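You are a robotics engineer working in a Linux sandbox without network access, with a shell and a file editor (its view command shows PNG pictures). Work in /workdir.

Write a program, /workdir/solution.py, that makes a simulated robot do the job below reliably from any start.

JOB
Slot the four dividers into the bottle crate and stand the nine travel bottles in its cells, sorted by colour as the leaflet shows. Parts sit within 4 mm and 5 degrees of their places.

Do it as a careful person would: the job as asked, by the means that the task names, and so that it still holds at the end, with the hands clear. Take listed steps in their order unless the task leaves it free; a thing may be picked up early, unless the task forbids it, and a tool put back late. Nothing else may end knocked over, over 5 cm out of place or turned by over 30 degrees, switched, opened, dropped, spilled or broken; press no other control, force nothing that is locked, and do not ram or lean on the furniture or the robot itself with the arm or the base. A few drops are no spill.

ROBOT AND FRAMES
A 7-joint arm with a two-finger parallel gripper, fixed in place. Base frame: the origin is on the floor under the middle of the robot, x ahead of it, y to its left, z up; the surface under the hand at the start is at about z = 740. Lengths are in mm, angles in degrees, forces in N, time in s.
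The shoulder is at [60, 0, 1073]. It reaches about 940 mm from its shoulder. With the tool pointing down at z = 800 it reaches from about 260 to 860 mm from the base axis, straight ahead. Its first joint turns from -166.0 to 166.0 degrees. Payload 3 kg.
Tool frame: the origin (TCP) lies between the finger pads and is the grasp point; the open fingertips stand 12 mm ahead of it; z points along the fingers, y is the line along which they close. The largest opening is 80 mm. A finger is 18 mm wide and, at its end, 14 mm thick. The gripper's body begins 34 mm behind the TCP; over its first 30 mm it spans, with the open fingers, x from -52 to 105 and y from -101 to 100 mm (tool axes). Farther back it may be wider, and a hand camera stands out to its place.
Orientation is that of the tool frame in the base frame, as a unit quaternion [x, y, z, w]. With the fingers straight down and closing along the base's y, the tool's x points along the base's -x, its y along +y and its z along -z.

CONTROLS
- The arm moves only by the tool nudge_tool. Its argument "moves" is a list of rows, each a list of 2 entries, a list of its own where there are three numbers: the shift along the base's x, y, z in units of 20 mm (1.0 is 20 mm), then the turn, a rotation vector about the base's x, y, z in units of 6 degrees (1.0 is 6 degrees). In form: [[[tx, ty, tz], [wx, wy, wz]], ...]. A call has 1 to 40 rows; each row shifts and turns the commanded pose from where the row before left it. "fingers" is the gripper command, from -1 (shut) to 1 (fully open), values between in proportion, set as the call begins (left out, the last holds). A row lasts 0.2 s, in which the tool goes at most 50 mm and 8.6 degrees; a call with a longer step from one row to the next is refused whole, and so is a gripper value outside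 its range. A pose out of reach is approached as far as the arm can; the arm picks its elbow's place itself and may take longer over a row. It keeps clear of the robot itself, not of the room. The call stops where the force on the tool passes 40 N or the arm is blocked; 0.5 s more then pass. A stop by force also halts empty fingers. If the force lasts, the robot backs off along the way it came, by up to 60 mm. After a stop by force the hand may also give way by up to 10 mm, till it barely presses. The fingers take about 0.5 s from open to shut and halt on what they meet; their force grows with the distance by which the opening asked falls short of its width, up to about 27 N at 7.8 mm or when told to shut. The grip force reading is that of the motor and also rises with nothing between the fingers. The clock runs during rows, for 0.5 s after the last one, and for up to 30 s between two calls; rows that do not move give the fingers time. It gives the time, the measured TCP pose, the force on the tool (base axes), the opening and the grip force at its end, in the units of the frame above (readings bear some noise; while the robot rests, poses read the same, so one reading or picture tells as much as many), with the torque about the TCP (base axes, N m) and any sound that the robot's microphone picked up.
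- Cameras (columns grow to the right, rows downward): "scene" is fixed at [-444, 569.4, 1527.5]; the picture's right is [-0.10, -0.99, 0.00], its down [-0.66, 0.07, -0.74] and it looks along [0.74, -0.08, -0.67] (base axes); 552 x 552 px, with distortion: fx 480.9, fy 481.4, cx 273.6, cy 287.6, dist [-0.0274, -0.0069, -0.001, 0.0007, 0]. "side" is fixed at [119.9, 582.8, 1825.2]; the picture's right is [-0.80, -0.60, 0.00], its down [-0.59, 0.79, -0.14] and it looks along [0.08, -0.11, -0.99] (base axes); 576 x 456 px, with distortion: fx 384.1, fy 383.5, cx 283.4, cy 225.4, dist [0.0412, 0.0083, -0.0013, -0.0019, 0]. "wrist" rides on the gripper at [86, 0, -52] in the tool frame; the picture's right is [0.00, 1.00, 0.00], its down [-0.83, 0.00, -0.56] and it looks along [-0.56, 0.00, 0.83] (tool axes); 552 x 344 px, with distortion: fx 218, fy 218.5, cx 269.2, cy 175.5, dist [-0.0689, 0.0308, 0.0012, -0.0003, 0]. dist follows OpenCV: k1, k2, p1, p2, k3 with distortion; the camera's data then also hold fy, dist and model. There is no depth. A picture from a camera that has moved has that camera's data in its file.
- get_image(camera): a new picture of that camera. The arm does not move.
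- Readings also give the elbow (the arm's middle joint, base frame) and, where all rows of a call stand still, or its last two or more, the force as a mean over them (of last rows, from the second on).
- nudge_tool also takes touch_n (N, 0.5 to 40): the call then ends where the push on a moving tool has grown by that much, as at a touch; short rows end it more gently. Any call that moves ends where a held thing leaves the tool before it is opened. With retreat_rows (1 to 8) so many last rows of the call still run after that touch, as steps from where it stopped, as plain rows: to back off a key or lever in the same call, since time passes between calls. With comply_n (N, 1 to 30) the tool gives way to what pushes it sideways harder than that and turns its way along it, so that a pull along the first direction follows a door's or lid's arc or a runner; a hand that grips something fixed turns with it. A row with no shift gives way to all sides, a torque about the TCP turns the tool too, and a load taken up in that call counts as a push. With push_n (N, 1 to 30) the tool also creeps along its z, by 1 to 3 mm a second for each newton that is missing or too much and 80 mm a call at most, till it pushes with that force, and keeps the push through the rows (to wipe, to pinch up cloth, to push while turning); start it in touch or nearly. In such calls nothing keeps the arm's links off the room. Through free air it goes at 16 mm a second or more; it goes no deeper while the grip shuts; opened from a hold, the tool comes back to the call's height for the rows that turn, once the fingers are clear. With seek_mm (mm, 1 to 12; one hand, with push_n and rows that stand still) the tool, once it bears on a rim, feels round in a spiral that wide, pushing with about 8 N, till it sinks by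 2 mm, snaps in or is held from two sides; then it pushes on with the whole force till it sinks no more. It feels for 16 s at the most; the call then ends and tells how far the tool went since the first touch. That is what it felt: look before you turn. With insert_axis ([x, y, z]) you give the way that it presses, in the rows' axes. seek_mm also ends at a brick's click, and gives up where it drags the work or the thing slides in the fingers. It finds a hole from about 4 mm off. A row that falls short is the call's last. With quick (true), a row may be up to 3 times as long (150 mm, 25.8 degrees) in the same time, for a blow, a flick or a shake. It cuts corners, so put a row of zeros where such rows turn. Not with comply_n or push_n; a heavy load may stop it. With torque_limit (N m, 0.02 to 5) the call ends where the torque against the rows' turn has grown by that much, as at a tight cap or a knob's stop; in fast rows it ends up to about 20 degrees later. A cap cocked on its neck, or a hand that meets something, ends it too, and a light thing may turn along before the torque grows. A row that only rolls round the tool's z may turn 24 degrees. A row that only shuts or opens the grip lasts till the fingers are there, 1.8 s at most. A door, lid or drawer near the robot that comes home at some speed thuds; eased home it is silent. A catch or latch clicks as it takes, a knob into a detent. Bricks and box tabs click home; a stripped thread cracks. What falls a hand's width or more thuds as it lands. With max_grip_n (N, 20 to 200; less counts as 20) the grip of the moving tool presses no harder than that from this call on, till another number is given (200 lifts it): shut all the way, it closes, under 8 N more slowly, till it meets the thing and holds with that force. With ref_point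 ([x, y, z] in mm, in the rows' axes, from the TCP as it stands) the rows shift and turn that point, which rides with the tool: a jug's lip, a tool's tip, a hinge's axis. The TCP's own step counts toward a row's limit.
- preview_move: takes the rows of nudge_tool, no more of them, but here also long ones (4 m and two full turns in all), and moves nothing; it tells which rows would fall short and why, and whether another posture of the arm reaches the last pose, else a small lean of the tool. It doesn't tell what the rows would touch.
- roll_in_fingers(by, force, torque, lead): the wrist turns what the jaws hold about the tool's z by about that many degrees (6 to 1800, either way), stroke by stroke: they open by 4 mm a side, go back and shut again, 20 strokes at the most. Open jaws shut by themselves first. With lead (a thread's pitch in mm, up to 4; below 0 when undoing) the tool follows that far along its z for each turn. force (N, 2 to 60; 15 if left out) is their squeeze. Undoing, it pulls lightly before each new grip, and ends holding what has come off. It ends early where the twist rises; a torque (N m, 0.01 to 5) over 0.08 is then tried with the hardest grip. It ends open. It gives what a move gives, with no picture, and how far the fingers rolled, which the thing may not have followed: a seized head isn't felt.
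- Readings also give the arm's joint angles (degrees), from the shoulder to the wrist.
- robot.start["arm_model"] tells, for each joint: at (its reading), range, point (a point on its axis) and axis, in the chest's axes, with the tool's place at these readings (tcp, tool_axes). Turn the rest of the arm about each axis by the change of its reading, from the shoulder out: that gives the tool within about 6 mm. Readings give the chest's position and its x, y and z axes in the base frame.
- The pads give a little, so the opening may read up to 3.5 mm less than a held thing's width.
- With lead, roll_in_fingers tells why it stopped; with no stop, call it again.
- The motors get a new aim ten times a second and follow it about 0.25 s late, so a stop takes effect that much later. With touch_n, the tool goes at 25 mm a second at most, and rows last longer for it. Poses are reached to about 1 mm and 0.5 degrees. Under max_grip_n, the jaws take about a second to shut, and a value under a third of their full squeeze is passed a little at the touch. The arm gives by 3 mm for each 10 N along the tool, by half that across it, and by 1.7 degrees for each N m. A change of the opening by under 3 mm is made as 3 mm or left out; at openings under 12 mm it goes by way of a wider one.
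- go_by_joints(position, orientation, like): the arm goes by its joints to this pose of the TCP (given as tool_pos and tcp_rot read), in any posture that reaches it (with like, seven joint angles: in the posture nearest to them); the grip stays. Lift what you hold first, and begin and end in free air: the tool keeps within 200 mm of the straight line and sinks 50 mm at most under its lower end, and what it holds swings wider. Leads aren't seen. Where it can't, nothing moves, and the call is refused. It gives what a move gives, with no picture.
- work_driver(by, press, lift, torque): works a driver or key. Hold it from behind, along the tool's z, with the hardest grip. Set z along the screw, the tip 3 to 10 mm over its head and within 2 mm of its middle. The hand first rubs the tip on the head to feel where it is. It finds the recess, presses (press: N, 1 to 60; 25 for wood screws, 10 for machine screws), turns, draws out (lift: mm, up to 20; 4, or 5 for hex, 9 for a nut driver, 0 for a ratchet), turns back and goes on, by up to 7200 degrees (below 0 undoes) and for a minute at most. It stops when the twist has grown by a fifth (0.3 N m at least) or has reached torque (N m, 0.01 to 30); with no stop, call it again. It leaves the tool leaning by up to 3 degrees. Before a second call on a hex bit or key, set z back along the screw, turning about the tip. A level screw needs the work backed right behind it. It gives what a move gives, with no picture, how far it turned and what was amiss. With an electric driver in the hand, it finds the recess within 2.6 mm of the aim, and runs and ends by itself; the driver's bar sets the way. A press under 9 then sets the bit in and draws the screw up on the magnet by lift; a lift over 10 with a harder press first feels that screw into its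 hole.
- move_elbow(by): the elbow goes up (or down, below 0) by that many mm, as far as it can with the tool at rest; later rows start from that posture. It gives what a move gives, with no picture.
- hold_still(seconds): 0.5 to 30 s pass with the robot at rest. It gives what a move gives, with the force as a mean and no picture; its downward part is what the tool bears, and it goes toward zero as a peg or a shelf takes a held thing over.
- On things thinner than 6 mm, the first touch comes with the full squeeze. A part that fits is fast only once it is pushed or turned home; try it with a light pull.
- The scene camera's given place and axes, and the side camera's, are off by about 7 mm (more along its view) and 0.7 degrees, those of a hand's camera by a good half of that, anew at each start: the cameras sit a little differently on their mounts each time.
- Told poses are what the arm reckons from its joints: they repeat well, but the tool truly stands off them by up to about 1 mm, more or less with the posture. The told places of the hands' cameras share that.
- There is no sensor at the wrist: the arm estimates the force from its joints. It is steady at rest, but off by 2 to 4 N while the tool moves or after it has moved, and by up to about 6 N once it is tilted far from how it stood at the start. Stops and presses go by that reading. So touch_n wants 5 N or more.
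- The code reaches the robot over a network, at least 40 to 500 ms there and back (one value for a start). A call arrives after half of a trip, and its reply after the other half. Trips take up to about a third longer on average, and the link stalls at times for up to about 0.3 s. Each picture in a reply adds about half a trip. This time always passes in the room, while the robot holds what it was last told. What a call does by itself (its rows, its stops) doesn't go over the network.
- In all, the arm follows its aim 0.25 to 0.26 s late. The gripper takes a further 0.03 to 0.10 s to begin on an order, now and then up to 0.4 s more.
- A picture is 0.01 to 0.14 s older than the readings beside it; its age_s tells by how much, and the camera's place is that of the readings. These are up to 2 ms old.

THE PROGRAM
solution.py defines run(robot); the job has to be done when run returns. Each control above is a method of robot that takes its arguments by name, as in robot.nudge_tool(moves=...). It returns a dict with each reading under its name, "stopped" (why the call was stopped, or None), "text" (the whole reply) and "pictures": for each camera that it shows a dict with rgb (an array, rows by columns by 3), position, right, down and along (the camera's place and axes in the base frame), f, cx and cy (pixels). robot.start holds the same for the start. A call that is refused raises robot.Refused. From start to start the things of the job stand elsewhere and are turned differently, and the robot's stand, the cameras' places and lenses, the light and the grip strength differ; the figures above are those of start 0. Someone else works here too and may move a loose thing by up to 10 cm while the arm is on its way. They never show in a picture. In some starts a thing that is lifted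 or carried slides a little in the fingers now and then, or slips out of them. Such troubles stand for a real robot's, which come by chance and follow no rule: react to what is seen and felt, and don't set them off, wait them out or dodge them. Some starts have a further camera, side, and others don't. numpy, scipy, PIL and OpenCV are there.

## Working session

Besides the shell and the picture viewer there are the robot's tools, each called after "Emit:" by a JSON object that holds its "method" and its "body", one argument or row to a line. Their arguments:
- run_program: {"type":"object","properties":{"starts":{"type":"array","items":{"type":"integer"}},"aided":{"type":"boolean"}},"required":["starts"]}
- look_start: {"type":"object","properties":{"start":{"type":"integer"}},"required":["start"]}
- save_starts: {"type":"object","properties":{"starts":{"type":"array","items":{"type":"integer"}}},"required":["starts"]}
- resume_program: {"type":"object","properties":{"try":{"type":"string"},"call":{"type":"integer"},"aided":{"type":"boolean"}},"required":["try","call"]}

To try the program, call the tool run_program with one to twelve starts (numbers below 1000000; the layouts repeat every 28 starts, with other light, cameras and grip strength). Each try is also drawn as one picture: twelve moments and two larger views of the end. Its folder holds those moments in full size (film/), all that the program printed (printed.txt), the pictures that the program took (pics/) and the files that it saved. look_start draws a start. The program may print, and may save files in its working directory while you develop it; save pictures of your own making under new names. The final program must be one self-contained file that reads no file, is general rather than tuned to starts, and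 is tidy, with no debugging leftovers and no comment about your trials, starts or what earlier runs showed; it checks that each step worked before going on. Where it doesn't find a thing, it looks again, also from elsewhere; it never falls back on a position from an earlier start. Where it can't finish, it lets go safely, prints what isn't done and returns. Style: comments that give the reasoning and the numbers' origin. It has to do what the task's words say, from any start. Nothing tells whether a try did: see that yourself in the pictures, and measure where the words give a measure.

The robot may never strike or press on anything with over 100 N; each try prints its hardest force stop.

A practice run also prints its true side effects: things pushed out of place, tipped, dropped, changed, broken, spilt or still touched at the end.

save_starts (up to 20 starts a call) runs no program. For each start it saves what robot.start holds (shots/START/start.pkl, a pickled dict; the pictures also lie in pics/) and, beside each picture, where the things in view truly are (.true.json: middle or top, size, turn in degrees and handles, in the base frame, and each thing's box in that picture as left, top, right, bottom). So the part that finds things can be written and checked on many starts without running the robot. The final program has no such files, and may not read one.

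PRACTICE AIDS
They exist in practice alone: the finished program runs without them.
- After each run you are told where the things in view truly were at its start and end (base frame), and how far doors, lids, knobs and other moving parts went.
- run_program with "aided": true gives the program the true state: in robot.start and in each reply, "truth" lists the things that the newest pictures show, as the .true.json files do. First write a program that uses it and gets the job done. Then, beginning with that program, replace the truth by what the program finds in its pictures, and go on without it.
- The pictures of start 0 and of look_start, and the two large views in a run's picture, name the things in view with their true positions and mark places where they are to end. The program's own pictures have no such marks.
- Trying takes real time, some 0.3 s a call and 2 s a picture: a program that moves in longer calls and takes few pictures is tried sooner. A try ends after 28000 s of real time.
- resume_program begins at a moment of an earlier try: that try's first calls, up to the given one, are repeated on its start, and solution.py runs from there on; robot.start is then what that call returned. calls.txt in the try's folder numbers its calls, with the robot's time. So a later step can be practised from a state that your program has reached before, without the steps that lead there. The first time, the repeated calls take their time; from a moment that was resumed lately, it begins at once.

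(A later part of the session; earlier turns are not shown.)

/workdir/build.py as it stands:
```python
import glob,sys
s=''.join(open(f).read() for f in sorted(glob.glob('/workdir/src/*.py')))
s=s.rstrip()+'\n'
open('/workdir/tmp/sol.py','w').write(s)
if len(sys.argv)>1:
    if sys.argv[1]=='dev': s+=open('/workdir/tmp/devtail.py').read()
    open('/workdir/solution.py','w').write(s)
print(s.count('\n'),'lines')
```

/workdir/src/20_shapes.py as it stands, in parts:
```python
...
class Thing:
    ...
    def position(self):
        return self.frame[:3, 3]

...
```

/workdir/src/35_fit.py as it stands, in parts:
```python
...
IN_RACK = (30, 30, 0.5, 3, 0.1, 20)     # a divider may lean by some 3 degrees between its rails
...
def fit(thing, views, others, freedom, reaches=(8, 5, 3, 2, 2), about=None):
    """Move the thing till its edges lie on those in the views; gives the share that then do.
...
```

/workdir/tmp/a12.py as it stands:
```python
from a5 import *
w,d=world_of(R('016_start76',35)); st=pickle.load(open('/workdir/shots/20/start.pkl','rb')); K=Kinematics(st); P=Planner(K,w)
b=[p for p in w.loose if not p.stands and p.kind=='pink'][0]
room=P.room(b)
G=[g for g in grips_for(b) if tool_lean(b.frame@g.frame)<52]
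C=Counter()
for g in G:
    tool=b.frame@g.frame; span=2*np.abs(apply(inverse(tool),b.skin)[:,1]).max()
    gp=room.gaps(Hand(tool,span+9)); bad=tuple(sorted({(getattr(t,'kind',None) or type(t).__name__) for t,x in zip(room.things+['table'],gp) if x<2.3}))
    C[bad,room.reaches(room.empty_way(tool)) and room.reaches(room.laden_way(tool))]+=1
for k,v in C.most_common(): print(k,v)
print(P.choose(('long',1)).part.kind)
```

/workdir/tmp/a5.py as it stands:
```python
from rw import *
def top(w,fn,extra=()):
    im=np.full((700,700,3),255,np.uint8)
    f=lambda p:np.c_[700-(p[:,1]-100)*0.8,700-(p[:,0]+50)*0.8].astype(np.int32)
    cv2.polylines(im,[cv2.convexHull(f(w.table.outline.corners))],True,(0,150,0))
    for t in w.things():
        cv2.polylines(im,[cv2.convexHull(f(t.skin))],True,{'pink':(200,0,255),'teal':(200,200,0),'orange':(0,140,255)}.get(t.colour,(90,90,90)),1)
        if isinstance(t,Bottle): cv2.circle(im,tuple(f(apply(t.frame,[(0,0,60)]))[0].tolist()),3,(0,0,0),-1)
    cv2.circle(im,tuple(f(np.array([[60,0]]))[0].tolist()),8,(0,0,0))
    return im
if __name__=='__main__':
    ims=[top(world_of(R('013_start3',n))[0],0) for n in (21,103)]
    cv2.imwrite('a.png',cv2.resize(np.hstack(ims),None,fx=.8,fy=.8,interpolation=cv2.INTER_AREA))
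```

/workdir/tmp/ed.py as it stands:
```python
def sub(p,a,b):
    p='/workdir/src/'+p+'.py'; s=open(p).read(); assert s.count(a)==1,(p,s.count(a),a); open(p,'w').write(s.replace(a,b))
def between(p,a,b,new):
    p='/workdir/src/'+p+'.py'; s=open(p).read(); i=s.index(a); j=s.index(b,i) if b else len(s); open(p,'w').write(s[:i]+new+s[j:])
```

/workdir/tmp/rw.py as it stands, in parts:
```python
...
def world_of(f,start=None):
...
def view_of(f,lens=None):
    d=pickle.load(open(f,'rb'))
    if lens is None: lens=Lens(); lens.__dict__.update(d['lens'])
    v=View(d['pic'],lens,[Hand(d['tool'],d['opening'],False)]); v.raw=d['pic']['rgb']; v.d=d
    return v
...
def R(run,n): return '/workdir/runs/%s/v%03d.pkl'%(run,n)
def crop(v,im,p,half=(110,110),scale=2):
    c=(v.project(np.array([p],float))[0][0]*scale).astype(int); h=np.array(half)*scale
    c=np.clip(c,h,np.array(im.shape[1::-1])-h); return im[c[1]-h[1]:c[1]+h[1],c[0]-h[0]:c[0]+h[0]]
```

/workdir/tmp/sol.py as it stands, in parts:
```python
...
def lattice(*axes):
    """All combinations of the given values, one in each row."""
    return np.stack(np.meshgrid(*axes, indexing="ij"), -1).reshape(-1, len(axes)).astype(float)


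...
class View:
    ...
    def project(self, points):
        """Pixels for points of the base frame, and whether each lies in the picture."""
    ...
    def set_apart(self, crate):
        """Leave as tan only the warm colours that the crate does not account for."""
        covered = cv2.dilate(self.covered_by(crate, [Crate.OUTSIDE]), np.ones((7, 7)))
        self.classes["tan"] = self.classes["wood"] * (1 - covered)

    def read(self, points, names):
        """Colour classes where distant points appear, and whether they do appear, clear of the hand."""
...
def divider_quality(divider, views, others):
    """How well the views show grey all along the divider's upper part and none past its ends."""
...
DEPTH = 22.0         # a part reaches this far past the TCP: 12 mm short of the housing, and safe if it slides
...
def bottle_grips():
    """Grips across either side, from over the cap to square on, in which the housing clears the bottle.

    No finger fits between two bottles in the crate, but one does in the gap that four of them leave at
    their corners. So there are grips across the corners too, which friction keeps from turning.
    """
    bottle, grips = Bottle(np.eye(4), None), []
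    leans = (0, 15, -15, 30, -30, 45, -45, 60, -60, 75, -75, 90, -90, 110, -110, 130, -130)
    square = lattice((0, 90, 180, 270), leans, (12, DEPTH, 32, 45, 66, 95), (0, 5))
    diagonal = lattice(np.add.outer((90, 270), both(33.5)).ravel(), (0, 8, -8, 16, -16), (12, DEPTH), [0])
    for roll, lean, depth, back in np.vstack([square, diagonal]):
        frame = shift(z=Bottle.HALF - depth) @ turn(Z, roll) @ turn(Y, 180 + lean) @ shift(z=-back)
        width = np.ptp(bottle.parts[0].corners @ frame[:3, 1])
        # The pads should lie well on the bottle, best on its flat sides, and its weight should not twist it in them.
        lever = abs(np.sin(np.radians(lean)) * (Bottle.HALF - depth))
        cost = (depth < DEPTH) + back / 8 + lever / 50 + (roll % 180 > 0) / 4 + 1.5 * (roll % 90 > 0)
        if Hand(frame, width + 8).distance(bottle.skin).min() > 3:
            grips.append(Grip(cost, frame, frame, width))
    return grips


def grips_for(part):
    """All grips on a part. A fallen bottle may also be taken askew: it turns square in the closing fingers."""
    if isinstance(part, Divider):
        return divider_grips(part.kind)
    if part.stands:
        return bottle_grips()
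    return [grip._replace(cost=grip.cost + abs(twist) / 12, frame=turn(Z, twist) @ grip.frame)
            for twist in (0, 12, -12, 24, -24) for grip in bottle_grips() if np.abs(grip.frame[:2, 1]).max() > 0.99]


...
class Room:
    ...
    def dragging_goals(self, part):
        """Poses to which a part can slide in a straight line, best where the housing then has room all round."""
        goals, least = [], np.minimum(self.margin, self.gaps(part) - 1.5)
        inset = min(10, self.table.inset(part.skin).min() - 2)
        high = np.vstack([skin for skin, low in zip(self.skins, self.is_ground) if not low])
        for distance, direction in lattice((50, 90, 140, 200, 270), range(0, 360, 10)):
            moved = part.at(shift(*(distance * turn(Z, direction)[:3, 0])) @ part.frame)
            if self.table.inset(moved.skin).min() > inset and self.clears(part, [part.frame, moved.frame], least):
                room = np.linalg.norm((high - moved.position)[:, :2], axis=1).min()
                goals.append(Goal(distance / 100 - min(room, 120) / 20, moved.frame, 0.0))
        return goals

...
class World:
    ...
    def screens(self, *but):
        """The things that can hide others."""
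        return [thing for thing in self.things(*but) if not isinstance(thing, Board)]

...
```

```bash
cd /workdir; python3 - <<'E'
import sys; sys.path.insert(0,'tmp')
from ed import *
sub('60_plan','(12, DEPTH, 32, 45, 66, 95), (0, 5))','(12, DEPTH, 32, 45, 66, 95, 110), (0, 5, 9))')
sub('60_plan','+ back / 8 +','+ (back / 6) ** 2 +')
sub('60_plan','for twist in (0, 12, -12, 24, -24)','for twist in (0, 6, -6, 12, -12, 24, -24)')
sub('60_plan','lattice((50, 90, 140, 200, 270), range','lattice((30, 50, 90, 140, 200, 270), range')
E
python3 build.py dev; cd tmp; python3 a12.py | head -8; time python3 psim.py 016_start76:35 016_start76:115 016_start74 016_start44 016_start35
```

```text
2100 lines
(('Crate', 'str'), True) 417
(('Crate', 'str'), False) 232
(('Crate', 'orange', 'str'), True) 116
(('Crate',), True) 103
(('str',), False) 93
(('str',), True) 50
(('Crate',), False) 33
(('Crate', 'orange'), True) 32
016_start76 p_[c3.0 w52/60 z-43 l4/0 high 4s] l1[c0.1 w3/21 z-22 l0/0] l-1[c0.1 w3/21 z-22 l0/0] s1[c0.1 w3/21 z-22 l0/0] s-1[c0.1 w3/21 z-22 l0/0] p1[c0.1 w30/48 z44 l0/0] p-1[c0.1 w30/48 z44 l0/0] p*[c2.5 w52/70 z58 l44/45 sc] p0[c0.3 w52/70 z44 l0/0] t1[c0.1 w30/48 z44 l0/0] t-1[c0.1 w30/48 z44 l0/0] t0[c2.8 w48/66 z54 l0/0 5s] o1[c0.1 w30/48 z44 l0/0] o-1[c0.1 w30/48 z44 l0/0] o0[c2.8 w48/66 z54 l0/0 4s]
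016_start76 t*[c98.5 w30/48 z44 l0/0 high 12s] o*[c99.2 w30/48 z44 l0/0 high 13s] p_[c3.5 w52/69 z-46 l19/20 high 5s] p*[c1.3 w52/70 z38 l44/45 high] p0[c0.3 w52/70 z44 l0/0] t1[c0.1 w30/48 z44 l0/0] t-1[c0.1 w30/48 z44 l0/0] t0[c2.8 w48/66 z54 l0/0 5s] o1[c0.1 w30/48 z44 l0/0] o-1[c0.1 w30/47 z44 l0/0] o0[c2.8 w48/66 z54 l0/0 4s]
016_start74 p_[c1.1 w52/70 z-30 l19/20 high 10s] t_[c96.6 w0/0 z0 l0/0 19s] t_[c4.7 w52/60 z54 l3/0 high 8s] l1[c0.1 w3/21 z-22 l0/0] l-1[c0.1 w3/21 z-22 l0/0] s1[c0.1 w3/21 z-22 l0/0] s-1[c0.1 w3/21 z-22 l0/0] p1[c0.1 w30/48 z44 l0/0] p-1[c1.1 w30/39 z44 l0/0] p*[c2.0 w52/70 z58 l44/45 high] p0[c0.3 w52/70 z44 l0/0] t1[c0.1 w30/48 z44 l0/0] t-1[c0.6 w30/48 z44 l15/14] t*[c1.8 w52/70 z38 l44/45 high] t0[c2.8 w48/66 z54 l0/0] o1[c0.1 w30/48 z44 l0/0] o-1[c0.1 w30/48 z44 l0/0] o0[c2.8 w48/66 z54 l0/0 4s]
016_start44 t_[c-0.8 w52/70 z-28 l1/0 sc] o*[c-0.4 w52/70 z44 l28/14 high] t*[c4.0 w52/61 z40 l44/45 sc] l1[c1.7 w3/21 z-22 l0/0] l-1[c0.1 w3/21 z-22 l0/0] s1[c0.1 w3/21 z-22 l0/0] s-1[c0.1 w3/21 z-22 l0/0] p1[c0.1 w30/48 z44 l0/0] p-1[c0.3 w52/70 z44 l0/0] p_[c-0.6 w52/70 z0 l1/0 sc] p*[c1.6 w52/70 z38 l44/44 sc] p0[c0.3 w52/70 z44 l0/0] t1[c0.1 w30/48 z44 l0/0] t-1[c0.1 w30/48 z44 l0/0] t0[c2.8 w48/66 z54 l0/0 4s] o1[c0.1 w30/48 z44 l0/0] o-1[c0.1 w30/48 z44 l0/0] o_[c-1.3 w52/70 z-28 l0/0 sc] o*[c1.4 w52/70 z38 l44/45 high] o0[c2.8 w48/66 z54 l0/0 3s]
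016_start35 t_[c96.3 w0/0 z0 l0/0 12s] t_[c95.3 w0/0 z0 l0/0 10s] t*[c2.3 w52/61 z48 l45/45 high] l1[c0.1 w3/21 z-22 l0/0] l-1[c0.1 w3/21 z-22 l0/0] s1[c0.1 w3/21 z-22 l0/0] s-1[c0.1 w3/21 z-22 l0/0] p1[c0.1 w30/48 z44 l0/0] p-1[c0.1 w30/47 z44 l0/0] p_[c-0.1 w52/70 z0 l4/0 sc] p*[c1.2 w52/70 z38 l44/45 sc] p0[c0.3 w52/70 z44 l0/0] t1[c0.1 w30/48 z44 l0/0] t-1[c0.1 w30/48 z44 l0/0] t0[c2.8 w48/66 z54 l0/0] o1[c0.1 w30/48 z44 l0/0] o-1[c0.1 w30/48 z44 l0/0] o0[c2.8 w48/66 z54 l0/0 3s]
real	2m31.404s
user	2m33.066s
sys	0m0.137s
```

Emit:
{"method": "run_program", "body": {
  "starts": [280,281,282,284,285,300],
  "aided": true
}}

```text
start 280: the program ran to its end; ended at 957 s after 448 calls; force stops 0; side effects: none; picture: runs/017_start280/film.png
truly, at the start (base frame, mm): long divider middle [94.0, 830.0, 783.0], turned -34.0 degrees; short divider middle [23.0, 725.0, 783.0], turned -34.0 degrees; long divider middle [92.0, 756.0, 783.0], turned -34.0 degrees; short divider middle [21.0, 652.0, 783.0], turned -34.0 degrees; pink travel bottle middle [455.0, 341.0, 814.0], turned 92.0 degrees; pink travel bottle middle [337.0, 333.0, 814.0], turned -9.0 degrees; pink travel bottle middle [577.0, 342.0, 814.0], turned 92.0 degrees; teal travel bottle middle [434.0, 449.0, 814.0], turned -46.0 degrees; teal travel bottle middle [503.0, 263.0, 814.0], turned -51.0 degrees; teal travel bottle middle [394.0, 294.0, 814.0], turned 75.0 degrees; orange travel bottle middle [469.0, 209.0, 814.0], turned 155.0 degrees; orange travel bottle middle [595.0, 465.0, 765.0], turned 50.0 degrees; orange travel bottle middle [406.0, 388.0, 814.0], turned 22.0 degrees; parts board middle [438.0, 322.0, 744.0], turned -42.0 degrees
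truly, at the end (base frame, mm): long divider middle [236.0, 477.0, 784.0], turned -45.0 degrees; short divider middle [272.0, 470.0, 784.0], turned -135.0 degrees; long divider middle [265.0, 506.0, 784.0], turned -45.0 degrees; short divider middle [229.0, 513.0, 784.0], turned -135.0 degrees; pink travel bottle middle [209.0, 534.0, 815.0], turned -45.0 degrees; pink travel bottle middle [179.0, 507.0, 815.0], turned -46.0 degrees; pink travel bottle middle [237.0, 564.0, 815.0], turned 135.0 degrees; teal travel bottle middle [251.0, 492.0, 815.0], turned 136.0 degrees; teal travel bottle middle [222.0, 464.0, 815.0], turned -45.0 degrees; teal travel bottle middle [279.0, 520.0, 815.0], turned 134.0 degrees; orange travel bottle middle [322.0, 478.0, 815.0], turned -44.0 degrees; orange travel bottle middle [295.0, 448.0, 815.0], turned 134.0 degrees; orange travel bottle middle [265.0, 419.0, 815.0], turned 137.0 degrees; bottle crate middle [251.0, 491.0, 767.0], turned -45.0 degrees; leaflet middle [412.0, 803.0, 873.0], turned -42.0 degrees; parts board middle [438.0, 322.0, 744.0], turned -42.0 degrees

start 281: the program ran to its end; ended at 908 s after 461 calls; force stops 0; side effects: none; picture: runs/017_start281/film.png
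truly, at the start (base frame, mm): long divider middle [232.0, 697.0, 783.0], turned -36.0 degrees; short divider middle [158.0, 594.0, 783.0], turned -36.0 degrees; long divider middle [228.0, 623.0, 783.0], turned -36.0 degrees; short divider middle [154.0, 520.0, 783.0], turned -36.0 degrees; pink travel bottle middle [592.0, 231.0, 814.0], turned 25.0 degrees; pink travel bottle middle [438.0, 221.0, 814.0], turned 47.0 degrees; pink travel bottle middle [829.0, 242.0, 755.0], turned -51.0 degrees; teal travel bottle middle [559.0, 368.0, 814.0], turned -85.0 degrees; teal travel bottle middle [659.0, 146.0, 814.0], turned 54.0 degrees; teal travel bottle middle [490.0, 108.0, 814.0], turned -13.0 degrees; orange travel bottle middle [549.0, 52.0, 814.0], turned -149.0 degrees; orange travel bottle middle [776.0, 307.0, 755.0], turned 136.0 degrees; orange travel bottle middle [497.0, 304.0, 814.0], turned 79.0 degrees; parts board middle [561.0, 201.0, 744.0], turned -43.0 degrees; bottle crate middle [357.0, 385.0, 767.0], turned -45.0 degrees
truly, at the end (base frame, mm): long divider middle [343.0, 371.0, 784.0], turned 135.0 degrees; short divider middle [335.0, 407.0, 784.0], turned -135.0 degrees; long divider middle [371.0, 399.0, 784.0], turned 135.0 degrees; short divider middle [379.0, 364.0, 784.0], turned -135.0 degrees; pink travel bottle middle [344.0, 458.0, 815.0], turned -44.0 degrees; pink travel bottle middle [286.0, 401.0, 815.0], turned -46.0 degrees; pink travel bottle middle [314.0, 428.0, 815.0], turned 135.0 degrees; teal travel bottle middle [385.0, 414.0, 815.0], turned 135.0 degrees; teal travel bottle middle [356.0, 385.0, 815.0], turned -44.0 degrees; teal travel bottle middle [330.0, 358.0, 815.0], turned 134.0 degrees; orange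 travel bottle middle [429.0, 371.0, 815.0], turned 135.0 degrees; orange travel bottle middle [402.0, 343.0, 815.0], turned -44.0 degrees; orange travel bottle middle [373.0, 314.0, 815.0], turned -43.0 degrees; bottle crate middle [357.0, 385.0, 767.0], turned -45.0 degrees; parts board middle [192.0, 606.0, 751.0], turned -36.0 degrees; parts board middle [561.0, 201.0, 744.0], turned -43.0 degrees

start 282: the program ran to its end; ended at 789 s after 426 calls; force stops 0; side effects: none; picture: runs/017_start282/film.png
truly, at the start (base frame, mm): long divider middle [670.0, -85.0, 783.0], turned -166.0 degrees; short divider middle [639.0, 38.0, 783.0], turned -166.0 degrees; long divider middle [616.0, -34.0, 783.0], turned -166.0 degrees; short divider middle [585.0, 88.0, 783.0], turned -166.0 degrees; pink travel bottle middle [158.0, -467.0, 814.0], turned -40.0 degrees; pink travel bottle middle [143.0, -305.0, 814.0], turned -26.0 degrees; pink travel bottle middle [215.0, -605.0, 806.0], turned 84.0 degrees; teal travel bottle middle [364.0, -414.0, 765.0], turned 35.0 degrees; teal travel bottle middle [100.0, -556.0, 814.0], turned -162.0 degrees; teal travel bottle middle [79.0, -357.0, 814.0], turned 126.0 degrees; orange travel bottle middle [50.0, -450.0, 814.0], turned -172.0 degrees; orange travel bottle middle [195.0, -530.0, 814.0], turned -154.0 degrees; orange travel bottle middle [197.0, -375.0, 814.0], turned -119.0 degrees; bottle crate middle [350.0, -251.0, 767.0], turned -135.0 degrees; parts board middle [627.0, 2.0, 751.0], turned -166.0 degrees; leaflet middle [660.0, -445.0, 873.0], turned -130.0 degrees
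truly, at the end (base frame, mm): long divider middle [364.0, -265.0, 784.0], turned 45.0 degrees; short divider middle [371.0, -230.0, 784.0], turned 135.0 degrees; long divider middle [336.0, -238.0, 784.0], turned 45.0 degrees; short divider middle [328.0, -273.0, 784.0], turned 135.0 degrees; pink travel bottle middle [393.0, -208.0, 815.0], turned 45.0 degrees; pink travel bottle middle [421.0, -235.0, 815.0], turned 48.0 degrees; pink travel bottle middle [364.0, -179.0, 815.0], turned -135.0 degrees; teal travel bottle middle [351.0, -250.0, 815.0], turned 44.0 degrees; teal travel bottle middle [322.0, -223.0, 815.0], turned 47.0 degrees; teal travel bottle middle [379.0, -280.0, 815.0], turned -135.0 degrees; orange travel bottle middle [335.0, -322.0, 815.0], turned 44.0 degrees; orange travel bottle middle [307.0, -294.0, 815.0], turned 45.0 degrees; orange travel bottle middle [279.0, -266.0, 815.0], turned 45.0 degrees; bottle crate middle [350.0, -251.0, 767.0], turned -135.0 degrees; leaflet middle [660.0, -445.0, 873.0], turned -130.0 degrees; parts board middle [143.0, -455.0, 744.0], turned -145.0 degrees

start 284: the program ran to its end; ended at 917 s after 481 calls; force stops 0; side effects: none; picture: runs/017_start284/film.png
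truly, at the start (base frame, mm): long divider middle [127.0, 677.0, 783.0], turned -46.0 degrees; short divider middle [36.0, 589.0, 783.0], turned -46.0 degrees; long divider middle [110.0, 606.0, 783.0], turned -46.0 degrees; short divider middle [19.0, 518.0, 783.0], turned -46.0 degrees; pink travel bottle middle [458.0, 166.0, 814.0], turned 41.0 degrees; pink travel bottle middle [371.0, 184.0, 814.0], turned -44.0 degrees; pink travel bottle middle [634.0, 187.0, 814.0], turned -164.0 degrees; teal travel bottle middle [522.0, 336.0, 814.0], turned -78.0 degrees; teal travel bottle middle [555.0, 125.0, 814.0], turned 65.0 degrees; teal travel bottle middle [447.0, 79.0, 814.0], turned 15.0 degrees; orange travel bottle middle [514.0, 59.0, 814.0], turned -139.0 degrees; orange travel bottle middle [661.0, 317.0, 765.0], turned 38.0 degrees; orange travel bottle middle [442.0, 243.0, 814.0], turned -59.0 degrees; bottle crate middle [286.0, 385.0, 767.0], turned -45.0 degrees; parts board middle [498.0, 175.0, 744.0], turned -50.0 degrees; leaflet middle [470.0, 629.0, 873.0], turned -41.0 degrees
truly, at the end (base frame, mm): long divider middle [300.0, 399.0, 784.0], turned 135.0 degrees; short divider middle [308.0, 364.0, 784.0], turned -135.0 degrees; long divider middle [272.0, 371.0, 784.0], turned 135.0 degrees; short divider middle [265.0, 407.0, 784.0], turned -135.0 degrees; pink travel bottle middle [244.0, 430.0, 815.0], turned -45.0 degrees; pink travel bottle middle [271.0, 457.0, 815.0], turned -45.0 degrees; pink travel bottle middle [214.0, 401.0, 815.0], turned -45.0 degrees; teal travel bottle middle [315.0, 414.0, 815.0], turned 135.0 degrees; teal travel bottle middle [286.0, 386.0, 815.0], turned -45.0 degrees; teal travel bottle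 middle [258.0, 359.0, 815.0], turned -44.0 degrees; orange travel bottle middle [358.0, 370.0, 815.0], turned 134.0 degrees; orange travel bottle middle [330.0, 342.0, 815.0], turned 134.0 degrees; orange travel bottle middle [302.0, 314.0, 815.0], turned 135.0 degrees; bottle crate middle [286.0, 385.0, 767.0], turned -45.0 degrees; leaflet middle [470.0, 629.0, 873.0], turned -41.0 degrees; parts board middle [73.0, 598.0, 751.0], turned -46.0 degrees

start 285: the program ran to its end; ended at 936 s after 497 calls; force stops 0; side effects: none; picture: runs/017_start285/film.png
truly, at the start (base frame, mm): long divider middle [142.0, 797.0, 783.0], turned -28.0 degrees; short divider middle [83.0, 685.0, 783.0], turned -28.0 degrees; long divider middle [149.0, 724.0, 783.0], turned -28.0 degrees; short divider middle [90.0, 612.0, 783.0], turned -28.0 degrees; pink travel bottle middle [527.0, 286.0, 814.0], turned -39.0 degrees; pink travel bottle middle [373.0, 267.0, 814.0], turned -106.0 degrees; pink travel bottle middle [659.0, 327.0, 814.0], turned -166.0 degrees; teal travel bottle middle [511.0, 448.0, 814.0], turned 92.0 degrees; teal travel bottle middle [590.0, 264.0, 814.0], turned -129.0 degrees; teal travel bottle middle [460.0, 276.0, 814.0], turned 134.0 degrees; orange travel bottle middle [524.0, 159.0, 814.0], turned -47.0 degrees; orange travel bottle middle [679.0, 432.0, 755.0], turned -52.0 degrees; orange travel bottle middle [441.0, 376.0, 814.0], turned -94.0 degrees; parts board middle [527.0, 286.0, 744.0], turned -45.0 degrees; bottle crate middle [322.0, 491.0, 767.0], turned -45.0 degrees
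truly, at the end (base frame, mm): long divider middle [335.0, 507.0, 784.0], turned 135.0 degrees; short divider middle [300.0, 513.0, 784.0], turned -135.0 degrees; long divider middle [307.0, 477.0, 784.0], turned -45.0 degrees; short divider middle [343.0, 470.0, 784.0], turned -135.0 degrees; pink travel bottle middle [249.0, 507.0, 815.0], turned -45.0 degrees; pink travel bottle middle [305.0, 565.0, 815.0], turned -44.0 degrees; pink travel bottle middle [278.0, 536.0, 815.0], turned 135.0 degrees; teal travel bottle middle [322.0, 492.0, 815.0], turned -46.0 degrees; teal travel bottle middle [293.0, 464.0, 815.0], turned 134.0 degrees; teal travel bottle middle [349.0, 520.0, 815.0], turned -45.0 degrees; orange travel bottle middle [392.0, 476.0, 815.0], turned 133.0 degrees; orange travel bottle middle [337.0, 419.0, 815.0], turned 134.0 degrees; orange travel bottle middle [364.0, 449.0, 815.0], turned -47.0 degrees; bottle crate middle [322.0, 491.0, 767.0], turned -45.0 degrees; parts board middle [114.0, 701.0, 751.0], turned -28.0 degrees; parts board middle [527.0, 286.0, 744.0], turned -45.0 degrees

start 300: the program ran to its end; ended at 1292 s after 685 calls; force stops 0; side effects: none; picture: runs/017_start300/film.png
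truly, at the start (base frame, mm): long divider middle [123.0, 795.0, 783.0], turned -60.0 degrees; short divider middle [13.0, 732.0, 783.0], turned -60.0 degrees; long divider middle [89.0, 729.0, 783.0], turned -60.0 degrees; short divider middle [-21.0, 667.0, 783.0], turned -60.0 degrees; pink travel bottle middle [497.0, 260.0, 814.0], turned 166.0 degrees; pink travel bottle middle [307.0, 305.0, 755.0], turned -97.0 degrees; pink travel bottle middle [631.0, 325.0, 814.0], turned 103.0 degrees; teal travel bottle middle [404.0, 395.0, 792.0], turned -123.0 degrees; teal travel bottle middle [628.0, 254.0, 814.0], turned 152.0 degrees; teal travel bottle middle [443.0, 202.0, 814.0], turned 16.0 degrees; orange travel bottle middle [532.0, 186.0, 814.0], turned 152.0 degrees; orange travel bottle middle [564.0, 358.0, 814.0], turned 70.0 degrees; orange travel bottle middle [432.0, 321.0, 814.0], turned -1.0 degrees; bottle crate middle [286.0, 457.0, 767.0], turned -45.0 degrees; parts board middle [51.0, 730.0, 751.0], turned -60.0 degrees
truly, at the end (base frame, mm): long divider middle [300.0, 471.0, 784.0], turned -45.0 degrees; short divider middle [80.0, 715.0, 761.0], turned -70.0 degrees; long divider middle [272.0, 442.0, 784.0], turned -45.0 degrees; short divider middle [308.0, 435.0, 784.0], turned -135.0 degrees; pink travel bottle middle [497.0, 260.0, 814.0], turned 166.0 degrees; pink travel bottle middle [619.0, 39.0, 755.0], turned -56.0 degrees; pink travel bottle middle [631.0, 325.0, 814.0], turned 103.0 degrees; teal travel bottle middle [459.0, 499.0, 806.0], turned -37.0 degrees; teal travel bottle middle [628.0, 254.0, 814.0], turned 152.0 degrees; teal travel bottle middle [443.0, 202.0, 814.0], turned 16.0 degrees; orange travel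 bottle middle [532.0, 186.0, 814.0], turned 152.0 degrees; orange travel bottle middle [564.0, 358.0, 814.0], turned 70.0 degrees; orange travel bottle middle [432.0, 321.0, 814.0], turned -1.0 degrees; parts board middle [51.0, 731.0, 751.0], turned -61.0 degrees
```

```bash
cd /workdir; python3 tmp/sm.py 017; grep -n -A14 "MOVE ('short', -1)" runs/017_start300/trace.txt | cut -c1-220 | head -50
```

```text
017_start280 <v17 o92> l1 l-1 s1 s-1 p1 slid(c166 -0,8,r1,2) p-1 p0 t1 t-1 slid(c266 -2,6,r2,2) t0x o1 o-1 o_(t91) 
     c365[the arm fell short.] <v112 o93> o*(t92) o0x END 433s | off 1.7 yaw 2.1
017_start281 <v17 p92o91> l1 l-1 s1 s-1 p1 p-1 p_(t91) ! p*(t91) p0 t1 t-1 t0x o1 o-1 o_(t91) o*(t92) o0x END 426s | off 1.8 yaw 2.3
017_start282 <v20 t91> t*(t91) l1 l-1 s1 ! s-1 p1 p-1 p0 t1 t-1 t0x o1 o-1 o0x END 368s | off 1.2 yaw 3.0
017_start284 <v20 o92> l1 slid(c65 0,7,r0,0) ! l-1 s1 s-1 p1 p-1 p0 slid(c233 -0,7,r1,-0) t1 t-1 t0x o1 o-1 o_(t91) 
     c371!! stopped in row 25: the held thing left the tool [ 
     c371[the part slipped out of the fingers.] <v118 o90> o_(t90) o*(t90) o0x END 430s | off 1.7 yaw 1.4
017_start285 <v17 o91> l1 l-1 s1 s-1 p1 p-1 slid(c190 -1,8,r1,0) p0 t1 slid(c234 -1,14,r0,-0) t-1 t0x o1 !!go 
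     c305[the part slipped out of the fingers.] <v95 o91o91> o_(t90) o1 o_(t90) o*(t90) o-1 o*(t92) o0x END 446s | off 2.6 yaw 1.8
017_start300 <v35 p91t51> t*(t50) p_(t91) l1 l-1 s1 !!go 
     c198[the part slipped out of the fingers.] REFUSED <v110 p91> s1 NOMOVE REFUSED <v162 p91> NOMOVE REFUSED <v207 p91> NOMOVE REFUSED <v252 p91> NOMOVE REFUSED <v297 p91> 
     c685[Not in place: short divider, pink bottle, pink bottle, pink bottle, te] END 808s 
80: 370  629 c317 NOMOVE ('short', -1)
81- 370  629 c317 PRINT Looking again: no way was found to fetch a short part.
82- 370  629 c317 survey from v117
83- 435  735 c379    ! refused go_by_joints it found no way there; nothing moved {'position': array([ -43.01,  334.3 , 1070.  ]), 'orientation': array([ 0.96, -0.24,  0.13,  0.03]), 'like': array([113.37, -28.01,  -1.11,
84- 467  789 c409 surveyed to v162 {} [10. 32. 54. 76. 98.] table 740.0 boards 2 True [('pink', 91)]
85: 488  789 c409 NOMOVE ('short', -1)
86- 488  789 c409 PRINT Looking again: no way was found to fetch a short part.
87- 488  789 c409 survey from v162
88- 551  928 c479    ! refused go_by_joints it found no way there; nothing moved {'position': array([ -43.01,  334.3 , 1070.  ]), 'orientation': array([ 0.96, -0.24,  0.13,  0.03]), 'like': array([113.37, -28.01,  -1.11,
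89- 578  956 c501 surveyed to v207 {} [10. 32. 54. 76. 98.] table 740.0 boards 2 True [('pink', 91)]
90: 600  956 c501 NOMOVE ('short', -1)
91- 600  956 c501 PRINT Looking again: no way was found to fetch a short part.
92- 600  956 c501 survey from v207
93- 659 1070 c563    ! refused go_by_joints it found no way there; nothing moved {'position': array([ -43.01,  334.3 , 1070.  ]), 'orientation': array([ 0.96, -0.24,  0.13,  0.03]), 'like': array([113.37, -28.01,  -1.11,
94- 692 1122 c593 surveyed to v252 {} [10. 32. 54. 76. 98.] table 740.0 boards 2 True [('pink', 91)]
95: 713 1122 c593 NOMOVE ('short', -1)
96- 713 1122 c593 PRINT Looking again: no way was found to fetch a short part.
97- 713 1122 c593 survey from v252
98- 779 1265 c663    ! refused go_by_joints it found no way there; nothing moved {'position': array([ -43.01,  334.3 , 1070.  ]), 'orientation': array([ 0.96, -0.24,  0.13,  0.03]), 'like': array([113.37, -28.01,  -1.11,
99- 808 1291 c685 surveyed to v297 {} [10. 32. 54. 76. 98.] table 740.0 boards 2 True [('pink', 91)]
100- 808 1291 c685 PRINT Not in place: short divider, pink bottle, pink bottle, pink bottle, teal bottle, teal bottle, teal bottle, orange bottle, orange bottle, orange bottle
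101- 808 1291 c685 END
```

```bash
cd /workdir; sed -n 62,80p runs/017_start300/trace.txt | cut -c1-200; grep -B8 -A2 "arm fell short" runs/017_start280/trace.txt | cut -c1-220; cd tmp; cat > a13.py <<'E'
from rw import *
ims=[]
for n in range(64,117):
    v=view_of(R('017_start300',n)); p,ok=v.project(np.array([[80,715,761.]]))
    dist=np.linalg.norm(v.eye-[80,715,761])
    if ok[0] and dist<480:
        t=[t for t in v.d['truth'] if 'short' in t['name'] and t['centre'][2]<775]
        if t and not ims: print(t)
        im=cv2.resize(v.raw[:,:,::-1],None,fx=2,fy=2,interpolation=cv2.INTER_CUBIC)
        c=crop(v,im,[80,715,761],(75,75)).copy(); cv2.putText(c,str(n),(5,20),0,.6,(0,0,255),2); ims.append(c)
print(len(ims)); ims=ims[:6]
cv2.imwrite('a.png',np.vstack([np.hstack(ims[:3]),np.hstack(ims[3:6])]))
E
python3 a13.py
```

```text
 224  410 c198 PRINT Looking again: the part slipped out of the fingers.
 224  410 c198 survey from v65
 281  495 c260    ! refused go_by_joints it found no way there; nothing moved {'position': array([ -43.01,  334.3 , 1070.  ]), 'orientation': array([ 0.96, -0.24,  0.13,  0.03]), 'like': array([113.37
 313  548 c290 surveyed to v110 {} [10. 32. 54. 76. 98.] table 740.0 boards 2 True [('pink', 91)]
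 320  548 c290 MOVE ('short', 1) short [-16. 669. 818.] tilt 0 grip [  0.   0. -22.] w 3 open 21 lean 0/0 -> ('short', 1) [310. 434. 819.] tilt 0 d0
 326  579 c294    fit v110 0.90 d [ 0.9  2.1 -0.  -0.4 -0.  -0.4] short@[-17.6 668.5 783. ] tilt0.4 err[-0.3 -1.4  0. ] yaw-1.1 ttilt0
 326  579 c294    fit v110 0.89 d [ 0.   0.  -0.  -0.1 -0.  -0. ] short@[-17.6 668.5 783. ] tilt0.5 err[-0.2 -1.5 -0. ] yaw-1.1 ttilt0
 329  589 c297    fit v111 0.96 d [-0.8  0.2  0.1  0.1 -0.   0.2] short@[-17.6 667.5 783.1] tilt0.1 err[-1.1 -1.   0.1] yaw-0.9 ttilt0
 329  589 c297    fit v111 1.00 d [ 0.  0. -0.  0. -0.  0.] short@[-17.7 667.5 783.1] tilt0.1 err[-1.  -0.9  0.1] yaw-0.9 ttilt0
 330  596 c300    grip 2.5 [-1.5  1.4  0. ]
 334  603 c304    held v112 0.88/1 d [-0.8 -0.7 -0.2 -0.   0.   0.2] short@[ 311.2  434.3 1047.2] tilt0.1 err[ 0.3 -1.3  0.2] yaw-0.2 ttilt0
 334  603 c304    fit v112 0.97 d [-1.3 -0.   0.   0.   0.  -0.2] crate@[287.4 456.4 767. ] tilt0.0 err[ 1.4  0.6 -0. ] yaw-0.2 ttilt0
 340  614 c308    held v113 0.99/1 d [-0.1 -0.6 -0.1 -0.  -0.   0.1] short@[309.3 434.5 859.2] tilt0.1 err[-0.1 -2.   0.2] yaw-0.5 ttilt0
 340  614 c308    fit v113 1.00 d [ 0.3 -0.3  0.   0.   0.   0.1] crate@[287.4 456.  767. ] tilt0.0 err[ 1.8  0.3 -0. ] yaw-0.2 ttilt0
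 342  616 c310    held v114 0.99/1 d [ 0.9  0.1  0.2  0.  -0.   0.1] short@[308.5 433.9 860.3] tilt0.1 err[-0.4 -1.1  0.3] yaw-0.1 ttilt0
 342  616 c310    fit v114 0.99 d [-0.3 -0.2 -0.  -0.   0.   0. ] crate@[287.1 456.1 767. ] tilt0.0 err[ 1.4  0.1 -0. ] yaw-0.1 ttilt0
 346  629 c317    fit v116 1.00 d [-0.1  0.   0.  -0.  -0.   0. ] short@[308.8 434.6 784. ] tilt0.0 err[ 0.3 -0.8 -0. ] yaw-0.2 ttilt0
 346  629 c317    fit v116 0.98 d [ 0.1 -0.2 -0.   0.  -0.  -0.1] crate@[287.  455.9 767. ] tilt0.0 err[ 1.5 -0.1 -0. ] yaw-0.2 ttilt0
 370  629 c317 NOMOVE ('short', -1)
 340  725 c349    CELL ('orange', -1) (-0.0,-1.2) yaw 2.3 true(-0.2,-1.0) yaw 2.0
 342  725 c349 MOVE ('orange', 0) orange [597. 462. 766.] tilt 91 grip [0. 0. 0.] w 30 open 48 lean 2/0 -> None [600. 480. 767.] tilt 89 d1
 344  732 c352    fit v97 0.86 d [ 0.1  2.  -0.1 -0.3  0.  -0. ] orange@[595.  462.8 765.7] tilt91.6 err[-0.7 -1.5 -1.7] yaw-49.8 ttilt91
 344  732 c352    fit v97 0.86 d [ 0.   0.  -0.1  0.  -0.   0. ] orange@[595.  462.8 765.7] tilt91.6 err[-0.7 -1.4 -1.7] yaw-49.9 ttilt91
 346  744 c355    fit v98 0.70 d [ 0.3 -0.2  1.2 -0.3 -0.1 -0. ] orange@[595.9 463.6 765.4] tilt91.5 err[-0.4 -1.6 -0.5] yaw-51.7 ttilt91
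 346  744 c355    fit v98 0.79 d [ 0.3  0.2  0.3  0.1  0.  -0. ] orange@[596.  463.9 765.1] tilt91.5 err[-0.1 -1.5 -0.2] yaw-51.2 ttilt91
 348  751 c358    grip 29.1 [0.1 0.1 0.5]
 349  753 c359    shortcut 19
 358  777 c365 PRINT Looking again: the arm fell short.
 358  777 c365 survey from v100
 380  816 c391 surveyed to v112 {} [20. 42. 64. 86.] table 739.5 boards 2 True [('orange', 93)]
16
```

View /workdir/tmp/a.png

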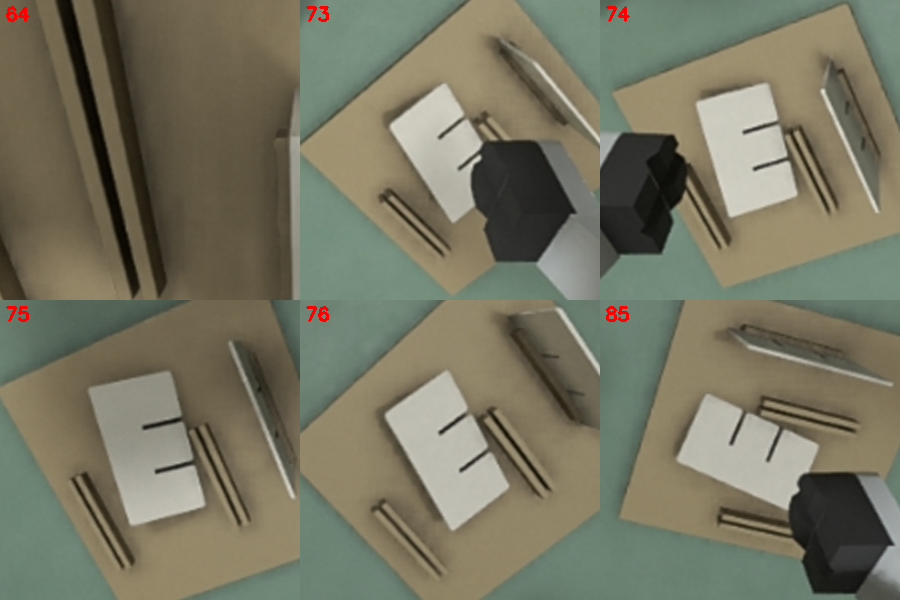

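```bash
cd /workdir/tmp; cat > a14.py <<'E'
from rw import *
import re
def views_of(run,a,b):
    w,d=world_of(R(run,b)); lens=w.lens
    V=[view_of(R(run,n),lens) for n in range(a,b)]
    for v in V: v.set_apart(w.crate)
    return w,V
def surveys(run):
    t=open('/workdir/runs/%s/trace.txt'%run).read()
    return list(zip(map(int,re.findall(r'survey from v(\d+)',t)),map(int,re.findall(r'surveyed to v(\d+)',t))))
if __name__=='__main__':
  for run,k in [('017_start300',1),('017_start300',0),('017_start280',0),('017_start281',0),('017_start282',0),('017_start284',0),('017_start285',0),('016_start76',0),('016_start74',0),('016_start135',0)]:
    a,b=surveys(run)[k]; w,V=views_of(run,a,b); out=[]
    for p in w.loose:
        if isinstance(p,Divider):
            s=fit(p,V,w.screens(p),IN_RACK,(3,2)); out.append('%s %.2f*%.2f%s'%(p.kind,s,divider_quality(p,V,w.screens(p)),p.position.round() if k else ''))
    print(run,len(V),out)
E
python3 a14.py; grep -n "^ *36[0-6]\|^36[0-6]" ../runs/017_start280/calls.txt | cut -c1-260
```

```text
017_start300 45 ['short 0.76*0.81[-16. 669. 818.]', 'short 0.34*0.68[-97. -45. 818.]']
017_start300 35 ['short 0.69*0.80', 'long 0.79*0.73', 'short 0.70*0.78', 'long 0.81*0.64']
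017_start280 17 ['long 0.81*0.78', 'long 0.77*0.71', 'short 0.74*0.70', 'short 0.68*0.65']
017_start281 17 ['long 0.82*0.86', 'long 0.77*0.84', 'short 0.70*0.75', 'short 0.75*0.71']
017_start282 20 ['short 0.82*0.77', 'long 0.79*0.77', 'long 0.79*0.70', 'short 0.81*0.69']
017_start284 20 ['long 0.79*0.70', 'long 0.84*0.64', 'short 0.72*0.66', 'short 0.74*0.53']
017_start285 17 ['long 0.86*0.85', 'long 0.87*0.83', 'short 0.69*0.72', 'short 0.87*0.62']
016_start76 29 ['short 0.80*0.66', 'short 0.77*0.59', 'long 0.61*0.27', 'long 0.78*0.52']
016_start74 17 ['long 0.84*0.73', 'long 0.80*0.72', 'short 0.72*0.71', 'short 0.75*0.59']
016_start135 23 ['long 0.74*0.84', 'long 0.74*0.78', 'short 0.70*0.70', 'short 0.62*0.74']
360:360 762.7 s nudge_tool
361:361 770.4 s nudge_tool
362:362 770.8 s get_image
363:363 773.7 s nudge_tool
364:364 775.4 s nudge_tool
365:365 777.2 s nudge_tool
366:366 779.5 s nudge_tool
```

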